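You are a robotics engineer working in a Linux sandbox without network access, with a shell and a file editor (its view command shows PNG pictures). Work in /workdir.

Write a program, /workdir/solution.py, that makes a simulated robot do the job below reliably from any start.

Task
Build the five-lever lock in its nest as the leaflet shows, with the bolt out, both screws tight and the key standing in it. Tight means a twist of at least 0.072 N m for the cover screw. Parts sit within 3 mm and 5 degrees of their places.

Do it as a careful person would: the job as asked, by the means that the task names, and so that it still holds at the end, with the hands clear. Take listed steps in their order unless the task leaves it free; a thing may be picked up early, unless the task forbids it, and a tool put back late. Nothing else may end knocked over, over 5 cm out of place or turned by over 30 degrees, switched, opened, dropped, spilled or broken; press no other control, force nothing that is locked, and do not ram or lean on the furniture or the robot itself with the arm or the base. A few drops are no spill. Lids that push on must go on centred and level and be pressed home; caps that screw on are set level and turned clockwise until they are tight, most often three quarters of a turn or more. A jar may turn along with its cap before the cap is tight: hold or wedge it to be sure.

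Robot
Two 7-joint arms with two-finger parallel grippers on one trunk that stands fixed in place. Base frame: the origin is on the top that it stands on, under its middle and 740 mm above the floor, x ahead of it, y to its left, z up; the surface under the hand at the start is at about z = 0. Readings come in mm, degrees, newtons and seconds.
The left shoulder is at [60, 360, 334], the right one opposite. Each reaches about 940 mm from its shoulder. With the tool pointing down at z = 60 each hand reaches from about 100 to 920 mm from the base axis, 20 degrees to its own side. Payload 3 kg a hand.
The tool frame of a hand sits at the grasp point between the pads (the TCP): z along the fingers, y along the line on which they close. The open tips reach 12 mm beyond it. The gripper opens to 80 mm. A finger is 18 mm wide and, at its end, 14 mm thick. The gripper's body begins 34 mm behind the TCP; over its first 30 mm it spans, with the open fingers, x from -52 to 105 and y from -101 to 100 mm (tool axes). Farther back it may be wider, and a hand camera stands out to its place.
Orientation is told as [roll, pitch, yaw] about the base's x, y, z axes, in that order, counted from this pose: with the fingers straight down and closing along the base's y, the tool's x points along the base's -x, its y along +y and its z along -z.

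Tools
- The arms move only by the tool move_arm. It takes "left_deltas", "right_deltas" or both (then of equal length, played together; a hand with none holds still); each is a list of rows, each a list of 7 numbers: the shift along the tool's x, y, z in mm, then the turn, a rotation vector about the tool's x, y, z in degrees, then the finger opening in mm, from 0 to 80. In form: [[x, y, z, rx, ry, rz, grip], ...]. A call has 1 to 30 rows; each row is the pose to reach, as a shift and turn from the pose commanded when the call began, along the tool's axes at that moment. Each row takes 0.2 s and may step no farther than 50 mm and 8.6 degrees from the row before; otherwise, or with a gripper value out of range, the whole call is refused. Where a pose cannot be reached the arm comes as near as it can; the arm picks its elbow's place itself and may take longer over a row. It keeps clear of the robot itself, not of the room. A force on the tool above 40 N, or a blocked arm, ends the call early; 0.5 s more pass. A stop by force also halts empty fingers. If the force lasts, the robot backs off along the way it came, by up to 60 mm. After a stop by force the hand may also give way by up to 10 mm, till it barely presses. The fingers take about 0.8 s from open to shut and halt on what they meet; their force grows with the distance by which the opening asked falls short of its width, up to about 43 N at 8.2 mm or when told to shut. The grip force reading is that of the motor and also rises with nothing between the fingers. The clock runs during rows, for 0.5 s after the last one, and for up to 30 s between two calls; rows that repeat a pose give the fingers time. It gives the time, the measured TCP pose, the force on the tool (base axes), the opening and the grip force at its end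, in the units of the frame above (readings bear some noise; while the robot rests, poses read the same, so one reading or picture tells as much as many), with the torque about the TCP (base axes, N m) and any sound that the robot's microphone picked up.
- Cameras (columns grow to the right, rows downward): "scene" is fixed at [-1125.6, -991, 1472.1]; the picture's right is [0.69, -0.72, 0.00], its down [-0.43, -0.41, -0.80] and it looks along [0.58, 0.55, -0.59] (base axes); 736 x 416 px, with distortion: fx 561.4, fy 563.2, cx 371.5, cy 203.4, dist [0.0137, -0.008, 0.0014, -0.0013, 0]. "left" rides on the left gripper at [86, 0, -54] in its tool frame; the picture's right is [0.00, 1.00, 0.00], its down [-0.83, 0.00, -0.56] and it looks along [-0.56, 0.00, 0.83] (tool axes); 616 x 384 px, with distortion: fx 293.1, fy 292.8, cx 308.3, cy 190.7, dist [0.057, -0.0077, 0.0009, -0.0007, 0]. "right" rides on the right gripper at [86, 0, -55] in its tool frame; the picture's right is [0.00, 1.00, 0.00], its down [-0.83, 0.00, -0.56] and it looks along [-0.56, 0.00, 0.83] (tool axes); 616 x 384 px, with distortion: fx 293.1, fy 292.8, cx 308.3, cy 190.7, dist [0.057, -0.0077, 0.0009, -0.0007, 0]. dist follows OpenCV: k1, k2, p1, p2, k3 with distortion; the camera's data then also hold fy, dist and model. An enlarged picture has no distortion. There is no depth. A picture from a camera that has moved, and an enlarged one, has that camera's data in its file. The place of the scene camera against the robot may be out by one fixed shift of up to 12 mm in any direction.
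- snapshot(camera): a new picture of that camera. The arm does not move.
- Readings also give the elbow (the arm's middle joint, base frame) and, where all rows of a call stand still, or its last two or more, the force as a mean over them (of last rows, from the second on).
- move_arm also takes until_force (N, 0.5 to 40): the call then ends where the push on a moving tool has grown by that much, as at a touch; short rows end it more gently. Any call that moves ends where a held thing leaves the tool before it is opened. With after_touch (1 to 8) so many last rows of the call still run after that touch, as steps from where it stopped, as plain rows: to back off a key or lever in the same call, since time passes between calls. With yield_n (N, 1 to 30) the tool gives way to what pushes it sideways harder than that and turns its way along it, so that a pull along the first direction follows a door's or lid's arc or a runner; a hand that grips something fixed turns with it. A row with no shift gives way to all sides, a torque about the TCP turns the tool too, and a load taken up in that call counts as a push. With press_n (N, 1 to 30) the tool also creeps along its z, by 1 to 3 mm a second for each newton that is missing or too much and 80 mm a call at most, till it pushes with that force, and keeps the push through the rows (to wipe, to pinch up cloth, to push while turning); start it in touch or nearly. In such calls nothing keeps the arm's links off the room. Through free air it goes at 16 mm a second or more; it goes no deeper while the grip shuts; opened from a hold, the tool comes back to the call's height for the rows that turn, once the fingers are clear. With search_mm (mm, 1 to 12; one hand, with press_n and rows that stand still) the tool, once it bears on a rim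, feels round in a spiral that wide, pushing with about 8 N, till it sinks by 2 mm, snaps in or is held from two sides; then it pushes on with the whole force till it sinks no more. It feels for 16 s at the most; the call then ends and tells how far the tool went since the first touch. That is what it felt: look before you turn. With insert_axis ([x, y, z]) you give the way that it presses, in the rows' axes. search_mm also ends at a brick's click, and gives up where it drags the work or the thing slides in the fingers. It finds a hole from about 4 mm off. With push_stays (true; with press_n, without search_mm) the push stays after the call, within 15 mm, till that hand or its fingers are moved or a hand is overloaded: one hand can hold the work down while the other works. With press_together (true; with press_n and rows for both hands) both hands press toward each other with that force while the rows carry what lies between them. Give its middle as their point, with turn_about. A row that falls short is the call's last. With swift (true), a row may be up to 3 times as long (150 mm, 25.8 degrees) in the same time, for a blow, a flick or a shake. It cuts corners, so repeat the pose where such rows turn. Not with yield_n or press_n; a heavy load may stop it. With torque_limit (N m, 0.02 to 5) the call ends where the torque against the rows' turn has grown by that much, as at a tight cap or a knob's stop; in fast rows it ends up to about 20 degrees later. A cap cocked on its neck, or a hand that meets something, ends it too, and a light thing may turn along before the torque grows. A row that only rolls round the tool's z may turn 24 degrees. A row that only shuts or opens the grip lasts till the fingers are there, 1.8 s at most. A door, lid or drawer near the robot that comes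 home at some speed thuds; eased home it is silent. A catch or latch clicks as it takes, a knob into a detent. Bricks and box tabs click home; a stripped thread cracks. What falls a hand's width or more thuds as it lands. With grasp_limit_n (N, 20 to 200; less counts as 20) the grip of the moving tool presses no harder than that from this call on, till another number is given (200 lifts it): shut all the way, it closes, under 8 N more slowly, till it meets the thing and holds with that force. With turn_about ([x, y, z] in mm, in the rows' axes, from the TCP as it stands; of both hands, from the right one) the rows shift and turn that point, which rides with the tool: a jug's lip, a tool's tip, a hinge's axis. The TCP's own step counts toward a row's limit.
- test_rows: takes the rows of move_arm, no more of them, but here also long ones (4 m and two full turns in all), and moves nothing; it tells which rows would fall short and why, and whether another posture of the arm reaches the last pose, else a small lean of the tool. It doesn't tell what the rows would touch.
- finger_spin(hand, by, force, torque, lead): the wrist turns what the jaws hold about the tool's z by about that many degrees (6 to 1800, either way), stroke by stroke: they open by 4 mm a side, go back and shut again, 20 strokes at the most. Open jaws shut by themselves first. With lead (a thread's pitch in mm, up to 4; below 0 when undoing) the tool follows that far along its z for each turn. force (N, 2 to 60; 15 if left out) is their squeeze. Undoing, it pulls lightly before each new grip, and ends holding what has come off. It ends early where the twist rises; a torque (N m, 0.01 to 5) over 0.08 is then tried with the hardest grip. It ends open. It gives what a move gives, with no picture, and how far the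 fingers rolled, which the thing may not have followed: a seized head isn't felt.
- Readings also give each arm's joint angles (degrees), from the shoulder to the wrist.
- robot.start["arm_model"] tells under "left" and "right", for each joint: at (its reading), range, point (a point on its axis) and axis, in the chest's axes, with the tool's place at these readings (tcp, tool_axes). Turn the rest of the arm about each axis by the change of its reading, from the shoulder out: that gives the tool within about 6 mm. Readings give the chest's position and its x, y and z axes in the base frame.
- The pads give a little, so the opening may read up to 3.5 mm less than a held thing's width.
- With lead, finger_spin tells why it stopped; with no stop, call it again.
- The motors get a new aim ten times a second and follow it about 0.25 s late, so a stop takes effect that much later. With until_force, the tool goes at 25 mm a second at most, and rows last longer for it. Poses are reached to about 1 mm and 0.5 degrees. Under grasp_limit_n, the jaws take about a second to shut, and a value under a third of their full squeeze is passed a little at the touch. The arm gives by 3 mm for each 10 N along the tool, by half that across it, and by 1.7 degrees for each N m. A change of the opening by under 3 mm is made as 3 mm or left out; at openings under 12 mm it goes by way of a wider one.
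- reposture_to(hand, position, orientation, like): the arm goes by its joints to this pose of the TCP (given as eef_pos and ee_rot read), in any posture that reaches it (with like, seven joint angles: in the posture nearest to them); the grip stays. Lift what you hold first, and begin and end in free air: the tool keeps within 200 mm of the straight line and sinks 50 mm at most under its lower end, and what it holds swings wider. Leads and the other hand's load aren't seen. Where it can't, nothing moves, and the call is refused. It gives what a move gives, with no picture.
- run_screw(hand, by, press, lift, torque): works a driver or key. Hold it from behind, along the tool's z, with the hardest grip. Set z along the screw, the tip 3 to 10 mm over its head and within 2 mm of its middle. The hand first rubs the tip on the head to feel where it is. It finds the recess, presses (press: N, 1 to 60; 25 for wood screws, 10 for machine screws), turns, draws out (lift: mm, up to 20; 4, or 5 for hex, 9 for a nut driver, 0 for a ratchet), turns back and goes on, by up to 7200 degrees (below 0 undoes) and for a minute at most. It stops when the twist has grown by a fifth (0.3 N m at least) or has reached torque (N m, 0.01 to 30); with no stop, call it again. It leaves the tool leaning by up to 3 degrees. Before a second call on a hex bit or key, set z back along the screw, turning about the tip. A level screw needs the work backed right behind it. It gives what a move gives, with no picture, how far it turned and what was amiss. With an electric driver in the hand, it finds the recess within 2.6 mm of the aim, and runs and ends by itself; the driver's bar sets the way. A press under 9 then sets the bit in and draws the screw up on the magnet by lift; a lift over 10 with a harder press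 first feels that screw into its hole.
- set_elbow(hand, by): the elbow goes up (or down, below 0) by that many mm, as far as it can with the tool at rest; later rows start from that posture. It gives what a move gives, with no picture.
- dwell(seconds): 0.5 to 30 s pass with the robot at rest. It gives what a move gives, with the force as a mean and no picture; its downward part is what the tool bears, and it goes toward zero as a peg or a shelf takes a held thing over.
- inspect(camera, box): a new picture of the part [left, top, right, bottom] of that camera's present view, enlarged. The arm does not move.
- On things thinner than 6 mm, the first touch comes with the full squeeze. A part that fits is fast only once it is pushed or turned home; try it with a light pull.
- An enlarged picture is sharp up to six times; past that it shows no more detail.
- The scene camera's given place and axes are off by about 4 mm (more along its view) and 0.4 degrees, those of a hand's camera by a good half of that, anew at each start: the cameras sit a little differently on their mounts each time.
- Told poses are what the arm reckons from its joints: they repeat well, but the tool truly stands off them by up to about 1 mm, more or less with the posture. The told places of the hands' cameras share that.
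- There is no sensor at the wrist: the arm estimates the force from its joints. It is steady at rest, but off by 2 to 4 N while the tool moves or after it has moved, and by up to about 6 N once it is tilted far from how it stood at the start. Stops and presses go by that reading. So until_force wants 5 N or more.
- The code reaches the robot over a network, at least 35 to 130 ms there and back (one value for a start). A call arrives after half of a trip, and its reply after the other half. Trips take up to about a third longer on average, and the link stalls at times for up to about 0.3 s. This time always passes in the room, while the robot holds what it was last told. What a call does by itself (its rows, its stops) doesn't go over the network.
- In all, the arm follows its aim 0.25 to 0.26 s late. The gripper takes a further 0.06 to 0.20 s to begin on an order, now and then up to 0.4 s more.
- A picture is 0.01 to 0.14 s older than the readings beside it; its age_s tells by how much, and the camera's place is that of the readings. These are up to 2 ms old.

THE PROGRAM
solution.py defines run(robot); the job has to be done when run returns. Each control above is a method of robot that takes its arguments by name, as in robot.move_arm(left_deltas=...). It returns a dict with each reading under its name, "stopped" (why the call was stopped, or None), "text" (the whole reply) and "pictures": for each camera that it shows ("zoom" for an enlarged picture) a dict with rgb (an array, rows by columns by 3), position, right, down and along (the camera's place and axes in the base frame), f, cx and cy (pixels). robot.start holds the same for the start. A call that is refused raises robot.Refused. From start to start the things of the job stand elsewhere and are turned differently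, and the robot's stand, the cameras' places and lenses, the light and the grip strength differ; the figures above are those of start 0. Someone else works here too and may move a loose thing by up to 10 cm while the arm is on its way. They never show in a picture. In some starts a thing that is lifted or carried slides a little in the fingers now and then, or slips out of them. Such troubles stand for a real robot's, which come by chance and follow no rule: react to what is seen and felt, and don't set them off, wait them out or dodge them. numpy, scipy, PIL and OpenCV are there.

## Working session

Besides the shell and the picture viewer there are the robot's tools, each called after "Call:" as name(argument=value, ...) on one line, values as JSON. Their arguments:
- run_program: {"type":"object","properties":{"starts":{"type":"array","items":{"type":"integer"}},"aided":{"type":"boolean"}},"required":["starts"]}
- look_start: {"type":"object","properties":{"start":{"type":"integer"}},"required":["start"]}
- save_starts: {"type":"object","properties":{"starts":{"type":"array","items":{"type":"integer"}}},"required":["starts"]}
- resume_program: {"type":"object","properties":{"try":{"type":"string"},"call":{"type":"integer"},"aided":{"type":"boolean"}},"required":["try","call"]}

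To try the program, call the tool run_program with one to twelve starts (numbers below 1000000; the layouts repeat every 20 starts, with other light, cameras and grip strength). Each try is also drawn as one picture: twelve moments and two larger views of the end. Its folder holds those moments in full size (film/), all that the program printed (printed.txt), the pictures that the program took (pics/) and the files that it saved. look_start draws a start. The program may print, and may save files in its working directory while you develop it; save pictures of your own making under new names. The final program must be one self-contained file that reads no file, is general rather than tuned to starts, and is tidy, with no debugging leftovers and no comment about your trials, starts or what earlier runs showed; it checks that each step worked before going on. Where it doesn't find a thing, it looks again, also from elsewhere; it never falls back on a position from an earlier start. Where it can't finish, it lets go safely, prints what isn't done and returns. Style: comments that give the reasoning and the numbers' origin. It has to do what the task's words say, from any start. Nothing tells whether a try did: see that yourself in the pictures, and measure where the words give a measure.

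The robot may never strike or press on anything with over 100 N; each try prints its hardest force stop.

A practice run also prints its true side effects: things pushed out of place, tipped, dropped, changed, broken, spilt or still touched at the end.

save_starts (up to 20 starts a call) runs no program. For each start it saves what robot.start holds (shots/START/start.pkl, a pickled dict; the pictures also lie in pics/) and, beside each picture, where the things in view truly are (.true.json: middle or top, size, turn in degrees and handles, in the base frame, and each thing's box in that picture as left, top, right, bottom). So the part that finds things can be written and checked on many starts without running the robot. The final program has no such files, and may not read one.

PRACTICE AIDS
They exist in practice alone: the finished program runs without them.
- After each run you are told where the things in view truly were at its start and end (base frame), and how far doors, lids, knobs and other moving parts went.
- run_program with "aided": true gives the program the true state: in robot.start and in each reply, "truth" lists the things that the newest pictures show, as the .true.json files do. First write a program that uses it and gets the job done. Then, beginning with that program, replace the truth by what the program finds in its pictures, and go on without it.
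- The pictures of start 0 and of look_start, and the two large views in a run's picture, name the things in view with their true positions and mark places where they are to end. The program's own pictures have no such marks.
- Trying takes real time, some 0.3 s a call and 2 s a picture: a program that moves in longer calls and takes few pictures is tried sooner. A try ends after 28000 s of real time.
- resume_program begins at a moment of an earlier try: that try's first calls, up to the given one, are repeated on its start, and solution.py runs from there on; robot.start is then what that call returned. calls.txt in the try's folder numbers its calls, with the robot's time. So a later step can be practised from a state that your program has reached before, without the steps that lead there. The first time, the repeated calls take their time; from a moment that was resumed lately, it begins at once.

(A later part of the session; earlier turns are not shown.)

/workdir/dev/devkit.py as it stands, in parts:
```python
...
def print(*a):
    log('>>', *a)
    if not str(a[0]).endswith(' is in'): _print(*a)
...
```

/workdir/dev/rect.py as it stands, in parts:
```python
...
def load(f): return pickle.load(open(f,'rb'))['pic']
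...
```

```bash
cd /workdir; head -c 29000 src/70_job.py
```

```text
# ----------------------------------------------------------------------------------------------
# The job
# ----------------------------------------------------------------------------------------------

Plan = collections.namedtuple('Plan', 'hand hold sign pitch goal cost')


class Job(Workplace):
    # -- planning a grasp

    def opening_for(self, plan, part, G):
        """The widest opening that leaves the fingers room at G, and that room."""
        # Raised a little: the tips may stop on what the part lies on, and the arm's error may put that under the bench.
        G = raised(G, part.sink + 1.8 - min(0, apply(part.pose, part.shape.points)[:, 2].min()))
        options = []
        for more in (14, 9, 5, 3):
            opening = max(plan.hold.width + more, 14)
            room = self.room.clearance(plan.hand.body(G, opening), part)
            options.append((min(room, 2) + more / 14, opening, room))
        return max(options)[1:]

    def hover(self, part, G):
        """The pose over G at which the fingertips are 20 mm above the part."""
        return raised(G, apply(part.pose, part.shape.points)[:, 2].max() - apply(G, PAD)[:, 2].min() + 20)

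    def first_look(self, hand, part, hover, opening):
        """A pose beside the hover, for a second line of sight that the fingers don't block."""
        ahead, aside = np.cross(hover[:3, 1], Z), hover[:3, 1]
        points = apply(part.pose, part.shape.points[::7])

        def cost(T):
            hidden = jaws_shape(round(opening)).hides(apply(inv(T), points), hand.mount[:3, 3], -0.9).mean()
            return hand.strain(T) + 10 * hidden + max(0, 12 - self.room.clearance(hand.body(T, opening)))

        steps_aside = (45 * ahead, 40 * aside, -40 * aside, -35 * ahead, 20 * ahead + 30 * aside, 20 * ahead - 30 * aside, 30 * Z)
        return min((shift(*(step + (0, 0, 15))) @ hover for step in steps_aside), key=cost)

    def entry(self, part, goal):
        """How far above the goal a carried part arrives: 6 mm over all that stands round it."""
        top = RIM if self.in_lock(goal) else 0
        return max(top + 6 - apply(goal, part.shape.points)[:, 2].min(), part.entry + 3 if self.in_lock(goal) else 0)

    def in_lock(self, goal):
        return np.linalg.norm((goal - self.case.pose)[:2, 3]) < 60

    def plans(self, part, goals):
        """All ways to bring the part to one of the goals (pose, cost) in a single grasp, the best first."""
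        queue, count = [], itertools.count()
        for (rank, hold), sign, (order, pitch) in itertools.product(enumerate(part.holds), (1, -1), enumerate(part.pitches)):
            if abs((part.pose[:3, :3] @ hold.axis)[2]) > 0.55:
                continue
            G = grasp(part, hold, sign, pitch)
            for hand in self.hands:
                cost = 1.5 * rank + 0.3 * order + hand.strain(G) + apart(hand.aim, G)[0] / 1000
                cost += self.failures[part, hand, rank, sign]
                queue.append((cost, next(count), Plan(hand, hold, sign, pitch, None, None), G, None))
        heapq.heapify(queue)
        # Clearance takes time to work out, so each part of the cost is added only when a plan comes up.
        while queue and queue[0][0] < math.inf:
            cost, _, plan, G, P = heapq.heappop(queue)
            hand = plan.hand
            if plan.cost is not None:
                yield plan, G, P
                continue
            room = self.opening_for(plan, part, G)[1] if P is None else self.room_at_goal(plan, part, P)
            cost += max(0, 3 - room)
            if room > 0.3 and P is not None:
                heapq.heappush(queue, (cost, next(count), plan._replace(cost=cost), G, P))
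            elif room > 0.3:
                for goal, extra in goals:
                    P = goal @ inv(part.pose) @ G
                    leaning = lean(P @ DOWN)
                    if abs(P[2, 1]) < 0.5 and leaning < (62 if self.in_lock(goal) else 78):
                        extra += hand.strain(P) + abs(hand.polar(P)[3] - hand.polar(G)[3]) / 200 + max(0, leaning - 50) / 10
                        heapq.heappush(queue, (cost + extra, next(count), plan._replace(goal=goal), G, P))

    def room_at_goal(self, plan, part, P):
        """The room round the hand once it has let go; the pads give by 1 mm in all, and they may just touch."""
        opening = plan.hold.width - 1 + part.slack
        return self.room.clearance(plan.hand.body(raised(P, part.let_go + 0.5), opening, loaded=False), part) + 1

    def plan(self, part, goals):
        """The best plan that the controller agrees with."""
        for plan, G, P in itertools.islice(self.plans(part, goals), 24):
            hand, opening = plan.hand, self.opening_for(plan, part, G)[0]
            log('  plan', part.name, plan.hand.side, 'hold', plan.hold.point, 'pitch', plan.pitch, 'yaw', round(heading(G @ DOWN)), '->', round(heading(P @ DOWN)), 'lean', round(lean(P @ DOWN)), 'cost %.1f' % plan.cost, 'room %.1f %.1f' % (self.opening_for(plan, part, G)[1], self.room_at_goal(plan, part, P)), '' if self.in_lock(plan.goal) else to_six(plan.goal))  #DEV
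            hover, arrival = self.hover(part, G), raised(P, self.entry(part, plan.goal))
            carry = hand.arc_way(hover, arrival, 0, 80)
            if self.reaches(hand, [self.first_look(hand, part, hover, opening), hover, G, *carry, P], opening):
                return plan
        return None

    def spare_place(self, part):
        """The middle of the nearest patch of bench with room for the part and the fingers."""
        ring = np.array([(x, y, 1) for r in (0.5, 1) for x, y in arc(0, 0, r * (part.shape.ball[1] + 25), n=16)])

        def worth(place):
            # The hand's body reaches 110 mm to the sides, and only the tall things come up to it.
            room = min(thing.shape.distance(apply(inv(thing.pose), place + ring)).min() - 90 * (thing in self.tall)
                       for thing in self.room.things if thing.pose is not None and thing is not part)
            return min(room, 30) - np.linalg.norm(place - part.middle()) / 30

        return max((np.array([x, y, 0.0]) for x in range(160, 461, 30) for y in range(-330, 331, 30)), key=worth)

    def spare_goals(self, part, flats, onward):
        """Ways to put the part down on the bench, each with the cost of taking it on from there to the onward goals."""
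        place, goals, trial = self.spare_place(part), [], copy.copy(part)
        for flat, yaw in itertools.product(flats, range(0, 360, 30)):
            spot = frame(place) @ turn(rz=yaw) @ shift(*-apply(flat, part.shape.ball[0])[:2])
            pose, part.pose, trial.pose = part.pose, None, spot @ flat  # it won't be in its own way
            cost = next((plan.cost for plan, _, _ in self.plans(trial, onward)), 30)
            part.pose = pose
            goals += [(spot @ T, cost + tilt / 20) for T, tilt in part.set_downs(flat)]
        return goals

    # -- moving a part

    def pick(self, part, plan):
        hand, hold = plan.hand, plan.hold

        def aim():
            G = grasp(part, hold, plan.sign, plan.pitch)
            opening, room = self.opening_for(plan, part, G)
            if room < 0 or hand.strain(G) == math.inf:
                raise Trouble('the %s needs another grasp' % part.name)
            return G, opening

        G, opening = aim()
        self.travel(hand, self.first_look(hand, part, self.hover(part, G), opening), opening)
        part.sure = False
        fit = self.closer(hand, part, [part.pose], 14, (3, 3, 1.5, 1.5, 1.5, 5), 180 if part in self.screws else 10)
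        if fit is None or fit.quality < SEEN:
            raise Trouble('the %s is not where it was' % part.name)
        turned = apart(part.pose, part.tidied(fit.pose))[1] > 20
        part.pose, part.sure = part.tidied(fit.pose), True
        if turned:
            raise Trouble('the %s lies another way round' % part.name)
        hand.go(self.hover(part, aim()[0]))
        part.sure = False
        if not self.stereo(hand, part, fit):
            raise Trouble('the %s is not where it was' % part.name)
        G, opening = aim()
        hover = self.hover(part, G)
        hand.move(hover, openings=opening)
        hand.settle(raised(G, min(12, hover[2, 3] - G[2, 3] - 18)), min(0.9, (opening - hold.width) / 7))
        part.sure = False
        short = hand.lower(G[2, 3], 3)
        if short > part.sink + 2:
            raise Trouble('the fingers met something above the %s' % part.name)
        if hand.reply['stopped']:
            hand.rise(0.3)
        # Shutting centres the part and squares it to the pads.
        held = inv(hand.pose) @ part.pose
        point, axis = apply(held, hold.point), held[:3, :3] @ hold.axis * plan.sign
        square = frame(point * (1, 0, 1), Rotation.align_vectors([Y], [axis])[0].as_matrix()) @ frame(-point)
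        hand.grip(0, grasp_limit_n=part.squeeze)
        show(hand, '  grip short %.1f off %s' % (short, (inv(G) @ hand.pose)[:3, 3]))  #DEV
        if not -3.5 < hand.gap - hold.width < 1.5 or hand.gap < 1:
            raise Trouble('the fingers did not shut on the %s' % part.name)
        hand.part, hand.held, hand.grip_width = part, square @ held, hand.gap
        hand.rise(hover[2, 3] - G[2, 3] - 5, 10)

    def measure(self, hand, hold):
        """See how the part sits in the fingers now."""
        part, shape = hand.part, hand.part.shape
        view = hand.look(apply(hand.pose @ hand.held, shape.points), 6)
        guess, screens = view.tool @ hand.held, self.room.screens(part)
        point = apply(guess, hold.point)
        x, _, z = apply(inv(view.tool), point) - hand.mount[:3, 3]
        about = frame(point, view.tool[:3, :3]) @ turn(ry=math.degrees(math.atan2(x, z)))  # z along the line of sight
        # One picture tells distance poorly, so that is kept from before the grasp unless the part has slid.
        fit = refine([view], shape, guess, (1, 0.5, 0.1, 1.5, 3, 1.5), screens=screens, about=about)
        guesses = [about @ shift(z=dz) @ turn(ry=a) @ inv(about) @ guess for dz in (0, -4, 4) for a in (0, -4, 4, -8, 8, -14, 14, -22, 22)]
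        peaks = scan(view, shape, guesses, 8, max(part.cell / 3, 1 / view.scale(point)), 4, plane=about)
        slid = best(refine([view], shape, T, (2, 0.5, 3, 2, 5, 2), screens=screens, about=about) for _, T in peaks)
        if slid.quality > fit.quality + 0.06:
            fit = slid
        keep(view, part.name + ' held', fit, screens, 'change %s slid q %.2f %s' % (to_six(inv(about) @ fit.pose @ inv(guess) @ about), slid.quality, to_six(inv(about) @ slid.pose @ inv(guess) @ about)))  #DEV
        if fit.quality < 0.4:
            raise Trouble('the %s is not seen in the fingers' % part.name)
        hand.held = inv(view.tool) @ fit.pose

    def refit_case(self, hand):
        """The arm's error differs between postures by up to 1 mm, so the case is measured in the one at hand."""
        shape = self.case.shape
        view = hand.look(apply(self.case.pose, shape.points), 4)
        screens = self.room.screens(self.case, self.nest, hand.part)
        if hand.part:
            screens.append((hand.part.shape, view.tool @ hand.held))
        guesses = [T for _, T in scan(view, shape, [self.case.pose], 4, 0.7, 2)] + [self.case.pose]
        fit = best(refine([view], shape, T, (1, 1, 0.6, 0.2, 0.2, 0.5), (1.2, 0.8, 0.5, 0.35, 0.3), screens) for T in guesses)
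        keep(view, 'case', fit, screens, 'change %s' % to_six(inv(self.case.pose) @ fit.pose))  #DEV
        change = fit.pose @ inv(self.case.pose) if fit.quality > SEEN else np.eye(4)
        for thing in (self.case, self.nest, *self.done):
            thing.pose = change @ thing.pose
        return change

    def put(self, part, plan):
        hand, goal = plan.hand, plan.goal
        arrival = raised(goal @ inv(hand.held), self.entry(part, goal))
        in_lock = self.in_lock(goal)
        if in_lock and part is self.cover:  # from straight above, it would hide the whole case
            aside = min((raised(arrival @ shift(y=y), 12) for y in (-85, 85)), key=lambda T: apart(hand.aim, T)[0])
            self.travel(hand, aside)
            goal = self.refit_case(hand) @ goal
            hand.go(raised(goal @ inv(hand.held), self.entry(part, goal)), 25)
        else:
            self.travel(hand, arrival)
        for attempt in range(3):
            self.measure(hand, plan.hold)
            if in_lock and part is not self.cover:
                goal = self.refit_case(hand) @ goal
            goal = part.nearest_goal(goal, hand.pose @ hand.held)
            P = goal @ inv(hand.held)
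            arrival = raised(P, self.entry(part, goal))
            if self.room_at_goal(plan, part, P) < -1.5:
                raise Trouble('the %s has slid too far in the fingers' % part.name)
            if apart(hand.aim, arrival)[0] > 3 or apart(hand.aim, arrival)[1] > 2:
                hand.go(arrival, 10)
            hand.settle(raised(P, part.entry if in_lock else 4), 0.45 if in_lock else 2)
            if not in_lock:
                hand.lower(P[2, 3] - 2)
                break
            short = self.seat(hand, raised(P, part.let_go), 0 if part.let_go else 1)
            if short < (1.3 if attempt < 2 else 2.2):  # the last time, the look afterwards has to decide
                break
            hand.go(raised(hand.aim, arrival[2, 3] - hand.aim[2, 3]), 5)
        else:
            raise Trouble('the %s does not go into its place' % part.name)
        self.release(hand)

    def seat(self, hand, P, beyond):
        """Bring the tool down to P, feeling for the way if the load catches; return how far it fell short."""
        for feel in (False, False, True):  # the force reading wavers, so a first touch may be none
            if feel:
                hand.feel_in()
            else:
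                hand.lower(P[2, 3] - beyond)
            miss = P[:3, 3] - hand.pose[:3, 3]
            log('  seat', 'felt' if feel else 'lowered', 'off', -miss, hand.reply['stopped'] and hand.reply['stopped'][:70])  #DEV
            if miss[2] > -1.3:
                if np.hypot(*miss[:2]) > 2:  # feeling round has dragged it along
                    hand.move(shift(*miss[:2], 0.5) @ hand.aim, 2, until_force=8)
                break
        return -miss[2]

    def release(self, hand):
        """Let go, and rise till the fingertips are 25 mm above the part."""
        part, hand.part = hand.part, None
        part.pose, part.sure = hand.pose @ hand.held, False
        hand.grip(max(hand.gap + part.slack, 14))
        hand.rise(apply(part.pose, part.shape.points)[:, 2].max() - apply(hand.pose, PAD)[:, 2].min() + 25, 10)

    def confirm(self, hand, part):
        """Look whether the part that was just let go lies in its place."""
        self.refit_case(hand)
        goal = part.resting(self.case.pose)
        fit = self.closer(hand, part, [goal, raised(goal, 3)], 3, (1, 1, 1, 1.5, 1.5, 3), 5)
        if fit and fit.quality > SEEN:
            log('  placed', part.name, 'off', to_six(inv(goal) @ fit.pose))  #DEV
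            part.pose = fit.pose
            part.sure = part.is_home(self.case.pose)
        if not part.sure:
            raise Trouble('the %s does not look seated' % part.name)

    def shift_aside(self, part):
        """Put the part down in the open, the right way up if there is room to swing it, or else as it lies."""
        goals = self.spare_goals(part, part.flats, part.goals(self.case.pose))
        lying = max(part.rests, key=lambda rest: rest[2, :3] @ part.pose[2, :3])
        plan = self.plan(part, goals) or self.plan(part, self.spare_goals(part, [lying], goals))
        if plan is None:
            part.sure = False
            raise Trouble('no hand can grasp the %s' % part.name)
        self.carry(part, plan)
        part.sure = any(part.pose[2, :3] @ flat[2, :3] > 0.99 for flat in part.rests)

    def carry(self, part, plan):
        rank = next(i for i, hold in enumerate(part.holds) if hold is plan.hold)
        self.failures[part, plan.hand, rank, plan.sign] += 0.7  # so that a repeated try varies the grasp
        self.pick(part, plan)
        self.put(part, plan)

    def recover(self):
        """Get the hands empty and clear after a mishap."""
        for hand in self.hands:
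            try:
                if hand.part:
                    part = hand.part
                    self.travel(hand, raised(part.pose @ inv(hand.held), 35))
                    hand.lower((part.pose @ inv(hand.held))[2, 3] - 3, 4)
            except Trouble as trouble:
                print(trouble)
            if hand.part:
                self.release(hand)
            elif hand.pose[2, 3] < 110:
                if hand.opening < hand.gap + 2:
                    hand.grip(max(hand.gap + 6, 14))
                hand.move(raised(hand.aim, 45), 10)

    def bring(self, part):
        """Take the part into the lock, or else to where it is easier to grasp."""
        burden = self.lying_on(part)
        if burden:
            self.locate(burden)
            self.shift_aside(burden)
        plan = self.plan(part, part.goals(self.case.pose))
        if plan is None:
            self.shift_aside(part)
        else:
            self.carry(part, plan)
            self.confirm(plan.hand, part)

    def build_in(self, part):
        for _ in range(12):
            try:
                if not part.sure:
                    self.locate(part)
                if not part.is_home(self.case.pose):
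                    self.bring(part)
                if part.is_home(self.case.pose):
                    if part in self.screws:
                        self.tighten(part)
                    return
            except Trouble as trouble:
                print(trouble)
                self.recover()
                if part.pose is None:
                    break
        raise Trouble('the %s could not be put in' % part.name)

    def lying_on(self, part):
        """A screw that lies on this part, if there is one."""
        for screw in self.screws:
            if screw is not part and screw.pose is not None and screw not in self.done:
                below = apply(inv(part.pose), [np.r_[screw.middle()[:2], part.pose[2, 3] + 1]])
                if part.shape.distance(below)[0] < 1:
                    return screw
        return None

    # -- the screws

    def head_view(self, hand, screw):
        """Fit the head of a standing screw; return its height above the cover and the picture."""
        hole = self.case.pose @ screw.hole
        view = hand.look([apply(hole, (0, 0, 4))], 12)
        screens = self.room.screens(*self.screws)
        fit = best(refine([view], HEAD, raised(hole, z), (0.3, 0.3, 1.5, 1, 1, 0.1), (0.8, 0.5, 0.35, 0.3), screens) for z in np.arange(0, 7.1, 1.0))
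        keep(view, 'head', fit, screens, 'off %s' % to_six(inv(hole) @ fit.pose))  #DEV
        if fit.quality < SEEN:
            screw.sure = False
            raise Trouble('%s is not seen in its hole' % screw.name)
        screw.pose = fit.pose
        return (inv(hole) @ fit.pose)[2, 3], view

    def tighten(self, screw):
        """Turn a standing screw home with the fingers."""
        hole = self.case.pose @ screw.hole
        options = []
        for hand, yaw, swing in itertools.product(self.hands, range(-180, 180, 15), (167, 119, 71)):
            poses = [tool_pose(apply(hole, (0, 0, 13.4)), yaw=yaw - a) for a in np.linspace(0, swing, 6)]
            twists = [hand.polar(T)[3] for T in poses]
            if np.ptp(twists) < 180:
                cost = max(map(hand.strain, poses)) + (167 - swing) / 40 + abs(np.mean(twists) + 45) / 200 + apart(hand.aim, poses[0])[0] / 500
                options.append((cost, hand, poses, swing))
        for cost, hand, poses, swing in sorted(options, key=lambda option: option[0]):
            if (cost < math.inf and all(self.room.clearance(hand.body(raised(T, 6), 18), screw) > 5 for T in poses)
                    and self.reaches(hand, [raised(poses[0], 35), *poses], 18)):
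                break
        else:
            raise Trouble('no hand can turn %s' % screw.name)
        yaw = heading(poses[0] @ DOWN)
        log('  tighten', hand.side, 'yaw', yaw, 'swing', swing, 'cost', cost)  #DEV
        above = raised(poses[0], 35)
        self.travel(hand, above, 18)
        hand.settle(above, 1)
        self.refit_case(hand)
        height, view = self.head_view(hand, screw)
        stalls = 0
        while stalls < 4:
            # M5 has a pitch of 0.8 mm.  Once the screw is tight, the pads just slip on its head.
            self.strokes(hand, screw, yaw, swing, math.ceil(np.clip(height / 0.8 * 360 + 150, 1, 1400) / swing), 3.5)
            hand.settle(above, 1)
            before, (height, view) = height, self.head_view(hand, screw)
            if height < 1.2:
                self.strokes(hand, screw, yaw, 45, 1, 0)
                hand.settle(above, 1)
                first = self.recess(view, screw)
                height, view = self.head_view(hand, screw)
                likeness = cv2.matchTemplate(self.recess(view, screw), first[12:-12, 12:-12], cv2.TM_CCOEFF_NORMED).max()
                log('  likeness %.2f' % likeness)  #DEV
                keep_image('recess', np.hstack([first, self.recess(view, screw)]))  #DEV
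                if likeness > 0.9:
                    return
            stalls += height > before - 0.5
        raise Trouble('%s does not go in' % screw.name)

    def strokes(self, hand, screw, yaw, swing, count, grip):
        """Shut on the head, turn clockwise, open and turn back, so many times."""
        hole = self.case.pose @ screw.hole
        start = tool_pose(np.r_[apply(screw.pose, (0, 0, 1.5))[:2], hole[2, 3] + 13.6], yaw=yaw)
        hand.settle(raised(start, 8), 1)
        hand.settle(start, 0.5)
        start, n = hand.aim, math.ceil(swing / 23.9)
        turned = [start @ turn(rz=swing * i / n) @ shift(z=0.4 * i / n) for i in range(n + 1)]
        back, limit = [], 200 if grip else 28
        for _ in range(count):
            done = hand.play([*back, start, *turned[1:]], [16] * len(back) + [grip] * len(turned), grasp_limit_n=limit)
            show(hand, '  stroke')  #DEV
            if not done or not 5.5 < hand.gap < 10.5:
                raise Trouble('the fingers lost the head of %s' % screw.name)
            back = [*turned[::-1], start]
        hand.play(back, 16)

    @staticmethod
    def recess(view, screw):
        """The top of the head as seen from straight above, 10 px a mm."""
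        x, y = np.mgrid[-4.2:4.21:0.1, -4.2:4.21:0.1]
        return view.colours(view.project(apply(screw.pose, (0, 0, 4.2)) + np.dstack([x, y, 0 * x]))).mean(2)

    # -- all of it

    def run(self):
        self.done, self.failures = [], collections.Counter()
        self.survey()
        for part in self.parts:
            if skipped(part): continue  #DEV
            log('=====', part.name, 't', self.left.robot_time())  #DEV
            checkpoint(self, part.name)  #DEV
            self.build_in(part)
            self.done.append(part)
            if part is self.cover:  # from here on, case and cover are seen as one, and nothing under the cover
                self.case.shape = SHUT_CASE
                self.room.things = [thing for thing in self.room.things if thing not in (*self.levers, self.curtain, part)]
            print('the %s is in' % part.name)


def run(robot):
    job = Job(robot)
    try:
        job.run()
    except Trouble as trouble:
        print(trouble)
        job.recover()
        print('not done:', ', '.join(part.name for part in job.parts if part not in job.done))
    for hand in job.hands:
        job.park(hand)
```

```bash
cd /workdir; cat dev/mk.sh; ls dev; cat dev/devkit.py; cat dev/l.sh; cat dev/lib.py; cat dev/fake.py; ls runs | tail -12
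```

```text
#!/bin/bash
# dev build: sources with their #DEV lines, and the helpers
cd /workdir; cat src/[1-7]*.py dev/devkit.py "$@" > solution.py; python3 -m py_compile solution.py
ba.py
ba2.py
ba3.py
ba_case.py
base.py
c1.py
c2.py
c3.py
case_g.pkl
devkit.py
e1.py
e10.py
e11.py
e12.py
e13.py
e2.py
e3.py
e4.py
e5.py
e6.py
e7.py
e8.py
e9.py
ed.py
fake.py
fitp.py
hand_over.py
heads.py
l.sh
lib.py
mk.sh
mont.py
p1.py
rect.py
src_v0
src_v1
state
t1.py
t2.py
t3.py
t4.py
t5.py
t6.py
vis.py
xlib.py

# ---- development helpers (never part of the final program)
import pickle, os, time
np.set_printoptions(precision=2, suppress=True, linewidth=200)
_n, _clock = [0], [0]
_print = print
def log(*a):
    with open('log.txt', 'a') as f: _print('%6.1f' % _clock[0], *a, file=f)
def print(*a):
    log('>>', *a)
    if not str(a[0]).endswith(' is in'): _print(*a)
def overlay(view, items, S=1):
    im = cv2.resize(view.rgb[..., ::-1], None, fx=S, fy=S, interpolation=cv2.INTER_CUBIC)
    for it in items:
        shape, T = it[:2]; col = it[2] if len(it) > 2 else (0, 255, 0)
        k = view.visible(shape, T, it[3] if len(it) > 3 else ())
        for u, v in view.project(apply(T, shape.points[k])):
            cv2.circle(im, (int(round(((u + .5) * S - .5) * 16)), int(round(((v + .5) * S - .5) * 16))), 9, col, -1, cv2.LINE_AA, 4)
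    return im
def _name(name):
    _n[0] += 1
    return '%03d_%s' % (_n[0], name.replace(' ', '_'))
def _shape_names():
    return {id(v): k for k, v in [*globals().items(), *LEVERS.items()] if isinstance(v, Shape)}
def keep_all(view, name, items, screens=()):
    name = _name(name); names = _shape_names()
    cv2.imwrite(name + '.jpg', overlay(view, items), [1, 90])
    pickle.dump(dict(pic=dict(png=cv2.imencode('.png', view.rgb)[1], f=view.focal, cx=view.centre[0], cy=view.centre[1]), eye=view.eye, tool=view.tool, gap=view.gap,
                     poses=[(names.get(id(it[0])), it[1]) for it in items], screens=[(names.get(id(s)), T) for s, T in screens]), open(name + '.pkl', 'wb'))
    return name
def keep(view, name, fit, screens, note=''):
    name = keep_all(view, name, [(fit.shape, fit.pose, (0, 255, 0), screens)] if fit else [], screens)
    log('  ', name, *(['q %.2f' % fit.quality, to_six(fit.pose)] if fit else ['NONE']), note)
def keep_image(name, im): cv2.imwrite(_name(name) + '.png', np.clip(im, 0, 255).astype(np.uint8))
def extra(r):
    return [l[:160] for l in r['text'].split('\n') if not l.startswith(('left_', 'right_', 'chest', 'time_s', 'left joints', 'right joints', 'hardest press', 'stops so far'))]
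def show(h, tag):
    log(tag, h.side, h.pose[:3, 3].round(1), 'miss', h.pose[:3, 3] - h.aim[:3, 3], 'F', h.reply[h.side + '_wrist_force'], 'gap', h.gap, h.reply[h.side + '_grasp_force'], 'q', np.round(h.joints).astype(int), extra(h.reply))
def checkpoint(job, name):
    log('cpu %.0f' % time.process_time())

ONLY, DROP = None, 0
def skipped(part): return ONLY is not None and not any(w in part.name for w in ONLY)
_drops = collections.Counter(); _rng = [None]
def mishap(hand, poses, openings):
    """practice only: open the fingers at a random moment of a carry"""
    if not DROP or not hand.part or len(poses) < 6 or _drops[hand.part.name] >= 1: return poses, openings
    if _rng[0] is None: _rng[0] = np.random.default_rng(int(abs(hand.mount[0, 3]) * 1e4))
    if apart(poses[0], poses[-1])[0] < 60 or _rng[0].random() > DROP: return poses, openings
    _drops[hand.part.name] += 1
    i = int(_rng[0].integers(2, len(poses) + 2))
    poses = (list(poses) + [poses[-1]] * 8)
    openings = list(openings) + [0] * 8
    openings[i:i + 2] = [max(hand.gap + 7, 14)] * 2
    log('  PRACTICE DROP', hand.part.name, 'row', i, 'of', len(poses) - 8, (poses[i] @ hand.held)[:3, 3])
    hand.read(hand.robot.move_arm(**hand.rows(poses[:min(i, 29)][:29], openings[:min(i, 29)][:29]))) if i > 17 else None
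    if i > 17:
        hand.aim = poses[:min(i, 29)][-1]; poses, openings = poses[min(i, 29):], openings[min(i, 29):]; i -= min(i, 29)
    poses = poses[:i + 3]; openings = openings[:i + 3]
    hand.read(hand.robot.move_arm(**hand.rows(poses, openings))); hand.aim = poses[-1]
    return [hand.aim] * 3, [0] * 3
#!/bin/bash
# l.sh run from to [width]
awk -v a=${2:-0} -v b=${3:-1e9} '$1>=a && $1<=b' /workdir/runs/$1/log.txt | grep -v -E "settle|cpu " | sed -e 's/  */ /g; s/\[ /[/g' -e 's/stopped in row \([0-9]*\) ([a-z]* hand): the force on the tool changed.*/TOUCH row \1/; s/; another posture of the arm reaches the last pose//; s/ (1 is at the shoulder)//; s/[a-z]* hand would fall short://' | cut -c1-${4:-190}
import sys,glob,pickle,os,time,json
for f in sorted(glob.glob('/workdir/src/[1-7]*.py')): exec(compile(open(f).read(),f,'exec'))
_clock=[0]
def log(*a): print(*a)
def keep(*a): pass
def keep_all(*a): pass
def show(*a): pass
def mishap(h,p,o): return p,o
import types
SHAPES={k:v for k,v in [*globals().items(),*LEVERS.items()] if isinstance(v,Shape)}
def loadp(f): return pickle.load(open(f,'rb'))
def overlay(view, items, S=2):
    im=cv2.resize(view.rgb[...,::-1],None,fx=S,fy=S,interpolation=cv2.INTER_CUBIC)
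    for it in items:
        shape,T=it[:2]; col=it[2] if len(it)>2 else (0,255,0)
        k=view.visible(shape,T, it[3] if len(it)>3 else ())
        for u,v in view.project(apply(T,shape.points[k])):
            cv2.circle(im,(int(round(((u+.5)*S-.5)*16)),int(round(((v+.5)*S-.5)*16))),14,col,-1,cv2.LINE_AA,4)
    return im
def stack(ims, cols, out):
    h=max(i.shape[0] for i in ims); w=max(i.shape[1] for i in ims); rows=(len(ims)+cols-1)//cols
    W=np.zeros((rows*h,cols*w,3),np.uint8)
    for k,i in enumerate(ims): W[k//cols*h:k//cols*h+i.shape[0],k%cols*w:k%cols*w+i.shape[1]]=i
    cv2.imwrite(out,W)
np.set_printoptions(precision=2,suppress=True,linewidth=160)

def loadv(f):
    d=loadp(f); p=d['pic']
    if 'png' in p: p['rgb']=cv2.imdecode(p['png'],1)
    v=View(p,d['eye'],types.SimpleNamespace(gap=d['gap']),d['tool']); v.poses=d['poses']; v.scr=[(SHAPES[n],T) for n,T in d.get('screens',[]) if n]
    return v
def truth_of(s):
    out={}
    for f in sorted(glob.glob(f'/workdir/shots/{s%20}/pics/*.true.json')):
        tr=json.load(open(f)); tr=tr if isinstance(tr,list) else tr.get('things',tr)
        for t in tr: out[(t['name'],tuple(t['centre']))]=t
    return list(out.values())

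def pano(tiles, full):
    """offline stand-in for Hand.panorama"""
    f=2*full.focal; c=(full.centre+.5)*2-.5; size=full.size*2
    rgb=cv2.resize(full.rgb,tuple(size),interpolation=cv2.INTER_CUBIC)
    for t in tiles:
        k=f/t.focal; M=np.array([[k,0,c[0]-k*t.centre[0]],[0,k,c[1]-k*t.centre[1]]])
        cv2.warpAffine(t.rgb,M,tuple(size),rgb,cv2.INTER_LINEAR,cv2.BORDER_TRANSPARENT)
    v=View(dict(rgb=rgb,f=f,cx=c[0],cy=c[1]),full.eye,full.hand,full.tool)
    return v
def survey_of(s):
    fs=sorted(glob.glob(f'/workdir/runs/037_start{s}/0*.pkl')); V=[loadv(f) for f in fs]
    return V[0],V[1],pano(V[3:7],V[2]),pano(V[8:12],V[7])
exec(open('/workdir/dev/lib.py').read())
class Fake:
    Refused=KeyError
    def __init__(s,n): s.start=loadp(f'/workdir/shots/{n}/start.pkl')
def job_of(n):
    job=Job(Fake(n)); job.done=[]; job.failures=collections.Counter(); screws=list(job.screws)
    for t in truth_of(n):
        c,a,name=np.array(t['centre'],float),t['yaw'],t['name']
        T=frame((c[0],c[1],0))@turn(rz=a)
        if name=='lock case':
            job.case.pose=job.nest.pose=T; job.rack.pose=shift(3,255)@T; job.block.pose=shift(-40,-345)@T
        elif name=='deadbolt': job.bolt.pose=T
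        elif name.endswith('dot lever'): next(l for l in job.levers if l.colour==name.split('-')[0]).pose=T@shift(22.5,-5.5,12)
        elif 'curtain' in name: job.curtain.pose=T@shift(0,1.95)
        elif name=='lock cover': job.cover.pose=T
        elif name=='lever key': job.key.pose=T@shift(0,0,3)
        elif name=='cover screw' and screws:
            s=screws.pop(0); s.pose=frame((c[0],c[1],c[2]-4))@turn(rz=a+180)@shift(3.5)@s.rests[0]
        elif name=='leaflet': job.leaflet.pose=T@turn(rz=90)
        elif name=='stock carton': job.carton.pose=T
        elif 'screwdriver' in name: job.driver.pose=T@turn(rz=180)@shift(-102)@job.driver.rests[0]
    return job
037_start9
038_start3
039_start3
039_start4
040_start0
040_start1
040_start2
040_start5
041_start22
041_start25
041_start27
041_start37
```

```bash
cd /workdir; ls shots | head -30; python3 -c "
import pickle,json
s=pickle.load(open('shots/0/start.pkl','rb'))
print(s.keys())
print(json.dumps(s['arm_model'],default=lambda a:a.tolist())[:3000])
print(s['text'][:1500])
"; ls runs/041_start37 | head -80; cat runs/041_start37/calls.txt | tail -20
```

```text
0
1
10
11
12
13
14
15
16
17
18
19
2
3
4
5
6
7
8
9
dict_keys(['stopped', 'text', 'time_s', 'left_eef_pos', 'left_ee_rot', 'left_wrist_force', 'left_ft_torque', 'left_finger_gap', 'left_grasp_force', 'left_joint angles', 'left_elbow', 'right_eef_pos', 'right_ee_rot', 'right_wrist_force', 'right_ft_torque', 'right_finger_gap', 'right_grasp_force', 'right_joint angles', 'right_elbow', 'chest position', 'chest axes', 'pictures', 'arm_model'])
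{"left": {"at": [-0.22, -17.37, -0.94, 133.94, -0.3, 63.4, -1.03], "range": [[-164.0, 164.0], [-99.0, 99.0], [-164.0, 164.0], [6.0, 174.0], [-164.0, 164.0], [-33.0, 179.0], [-209.0, 119.0]], "point": [[60.0, 360.0, 0.0], [60.0, 360.0, 0.0], [-34.4, 359.6, 301.6], [44.4, 361.3, 326.3], [424.6, 368.2, 228.3], [424.6, 368.2, 228.3], [512.7, 369.7, 121.3]], "axis": [[0.0, 0.0, -1.0], [-0.0039, 1.0, 0.0], [0.2986, 0.0012, -0.9544], [-0.0195, 0.9998, -0.0049], [-0.8943, -0.0153, 0.4473], [-0.0172, 0.9999, -0.0002], [-0.0006, 0.0002, 1.0]], "slides": [false, false, false, false, false, false, false], "tcp": [512.8, 369.7, 21.3], "tool_axes": [[-1.0, 0.0009, -0.0006], [0.0009, 1.0, -0.0002], [0.0006, -0.0002, -1.0]]}, "right": {"at": [23.83, 5.73, 4.6, 121.0, -0.57, 53.3, 28.73], "range": [[-164.0, 164.0], [-99.0, 99.0], [-164.0, 164.0], [6.0, 174.0], [-164.0, 164.0], [-33.0, 179.0], [-209.0, 119.0]], "point": [[60.0, -360.0, 0.0], [60.0, -360.0, 0.0], [88.9, -347.2, 314.5], [161.0, -308.1, 306.2], [474.6, -137.1, 142.8], [474.6, -137.1, 142.8], [551.7, -94.7, 35.8]], "axis": [[0.0, 0.0, 1.0], [-0.4041, 0.9147, 0.0], [0.0914, 0.0404, 0.995], [-0.4758, 0.8795, 0.008], [0.7028, 0.3856, -0.5978], [-0.481, 0.8767, 0.0001], [-0.0002, -0.0001, -1.0]], "slides": [false, false, false, false, false, false, false], "tcp": [551.7, -94.7, -64.2], "tool_axes": [[-1.0, -0.0004, 0.0002], [-0.0004, 1.0, -0.0001], [-0.0002, -0.0001, -1.0]]}}
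time_s: 0.0
left_eef_pos: [512.6, 370.0, 355.3]
left_ee_rot: [0.0, 0.0, 0.0]
left_wrist_force: [0.0, 0.0, 0.0]
left_ft_torque: [0.0, 0.0, 0.0]
left_finger_gap: 80.0
left_grasp_force: 0.0
left_joint angles: [-0.2, -17.4, -0.9, 133.9, -0.3, 63.4, -1.0]
left_elbow: [44.0, 361.0, 660.0]
right_eef_pos: [551.9, -94.5, 269.9]
right_ee_rot: [0.0, 0.0, 0.0]
right_wrist_force: [0.0, 0.0, 0.0]
right_ft_torque: [0.0, 0.0, 0.0]
right_finger_gap: 80.0
right_grasp_force: 0.1
right_joint angles: [23.8, 5.7, 4.6, 121.0, -0.6, 53.3, 28.7]
right_elbow: [161.0, -308.0, 640.1]
chest position: [0.1, 0.1, 333.8]
chest axes: [[1.0, 0.0004, 0.0], [-0.0004, 1.0, 0.0], [0.0, 0.0, 1.0]]
001_case.jpg
001_case.pkl
002_key.jpg
002_key.pkl
003_key.jpg
003_key.pkl
004_screw_1.jpg
004_screw_1.pkl
005_screw_2.jpg
005_screw_2.pkl
006_panorama.jpg
006_panorama.pkl
007_panorama.jpg
007_panorama.pkl
008_curtain.jpg
008_curtain.pkl
009_curtain_stereo.jpg
009_curtain_stereo.pkl
010_round_curtain.jpg
010_round_curtain.pkl
011_curtain.jpg
011_curtain.pkl
012_curtain_stereo.jpg
012_curtain_stereo.pkl
013_curtain.jpg
013_curtain.pkl
014_curtain_stereo.jpg
014_curtain_stereo.pkl
015_curtain_held.jpg
015_curtain_held.pkl
016_case.jpg
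016_case.pkl
017_case.jpg
017_case.pkl
018_curtain.jpg
018_curtain.pkl
019_cover.jpg
019_cover.pkl
020_cover_stereo.jpg
020_cover_stereo.pkl
021_case.jpg
021_case.pkl
022_cover_held.jpg
022_cover_held.pkl
023_case.jpg
023_case.pkl
024_cover.jpg
024_cover.pkl
025_screw_1.jpg
025_screw_1.pkl
026_screw_1_stereo.jpg
026_screw_1_stereo.pkl
027_screw_1_held.jpg
027_screw_1_held.pkl
028_case.jpg
028_case.pkl
029_case.jpg
029_case.pkl
030_screw_1.jpg
030_screw_1.pkl
031_case.jpg
031_case.pkl
032_head.jpg
032_head.pkl
033_head.jpg
033_head.pkl
034_head.jpg
034_head.pkl
035_head.jpg
035_head.pkl
036_recess.png
037_key.jpg
037_key.pkl
038_key_stereo.jpg
038_key_stereo.pkl
039_key_held.jpg
039_key_held.pkl
040_case.jpg
040_case.pkl
041_case.jpg
188 284.7 s inspect
189 286.2 s move_arm
190 287.4 s move_arm
191 288.2 s move_arm
192 290.0 s move_arm
193 291.7 s move_arm
194 293.1 s move_arm
195 298.6 s move_arm
196 301.1 s set_elbow
197 301.2 s inspect
198 301.9 s inspect
199 303.2 s move_arm
200 304.0 s move_arm
201 304.8 s move_arm
202 309.4 s move_arm
203 310.8 s move_arm
204 312.4 s move_arm
205 312.5 s inspect
206 313.0 s inspect
207 316.9 s move_arm
```

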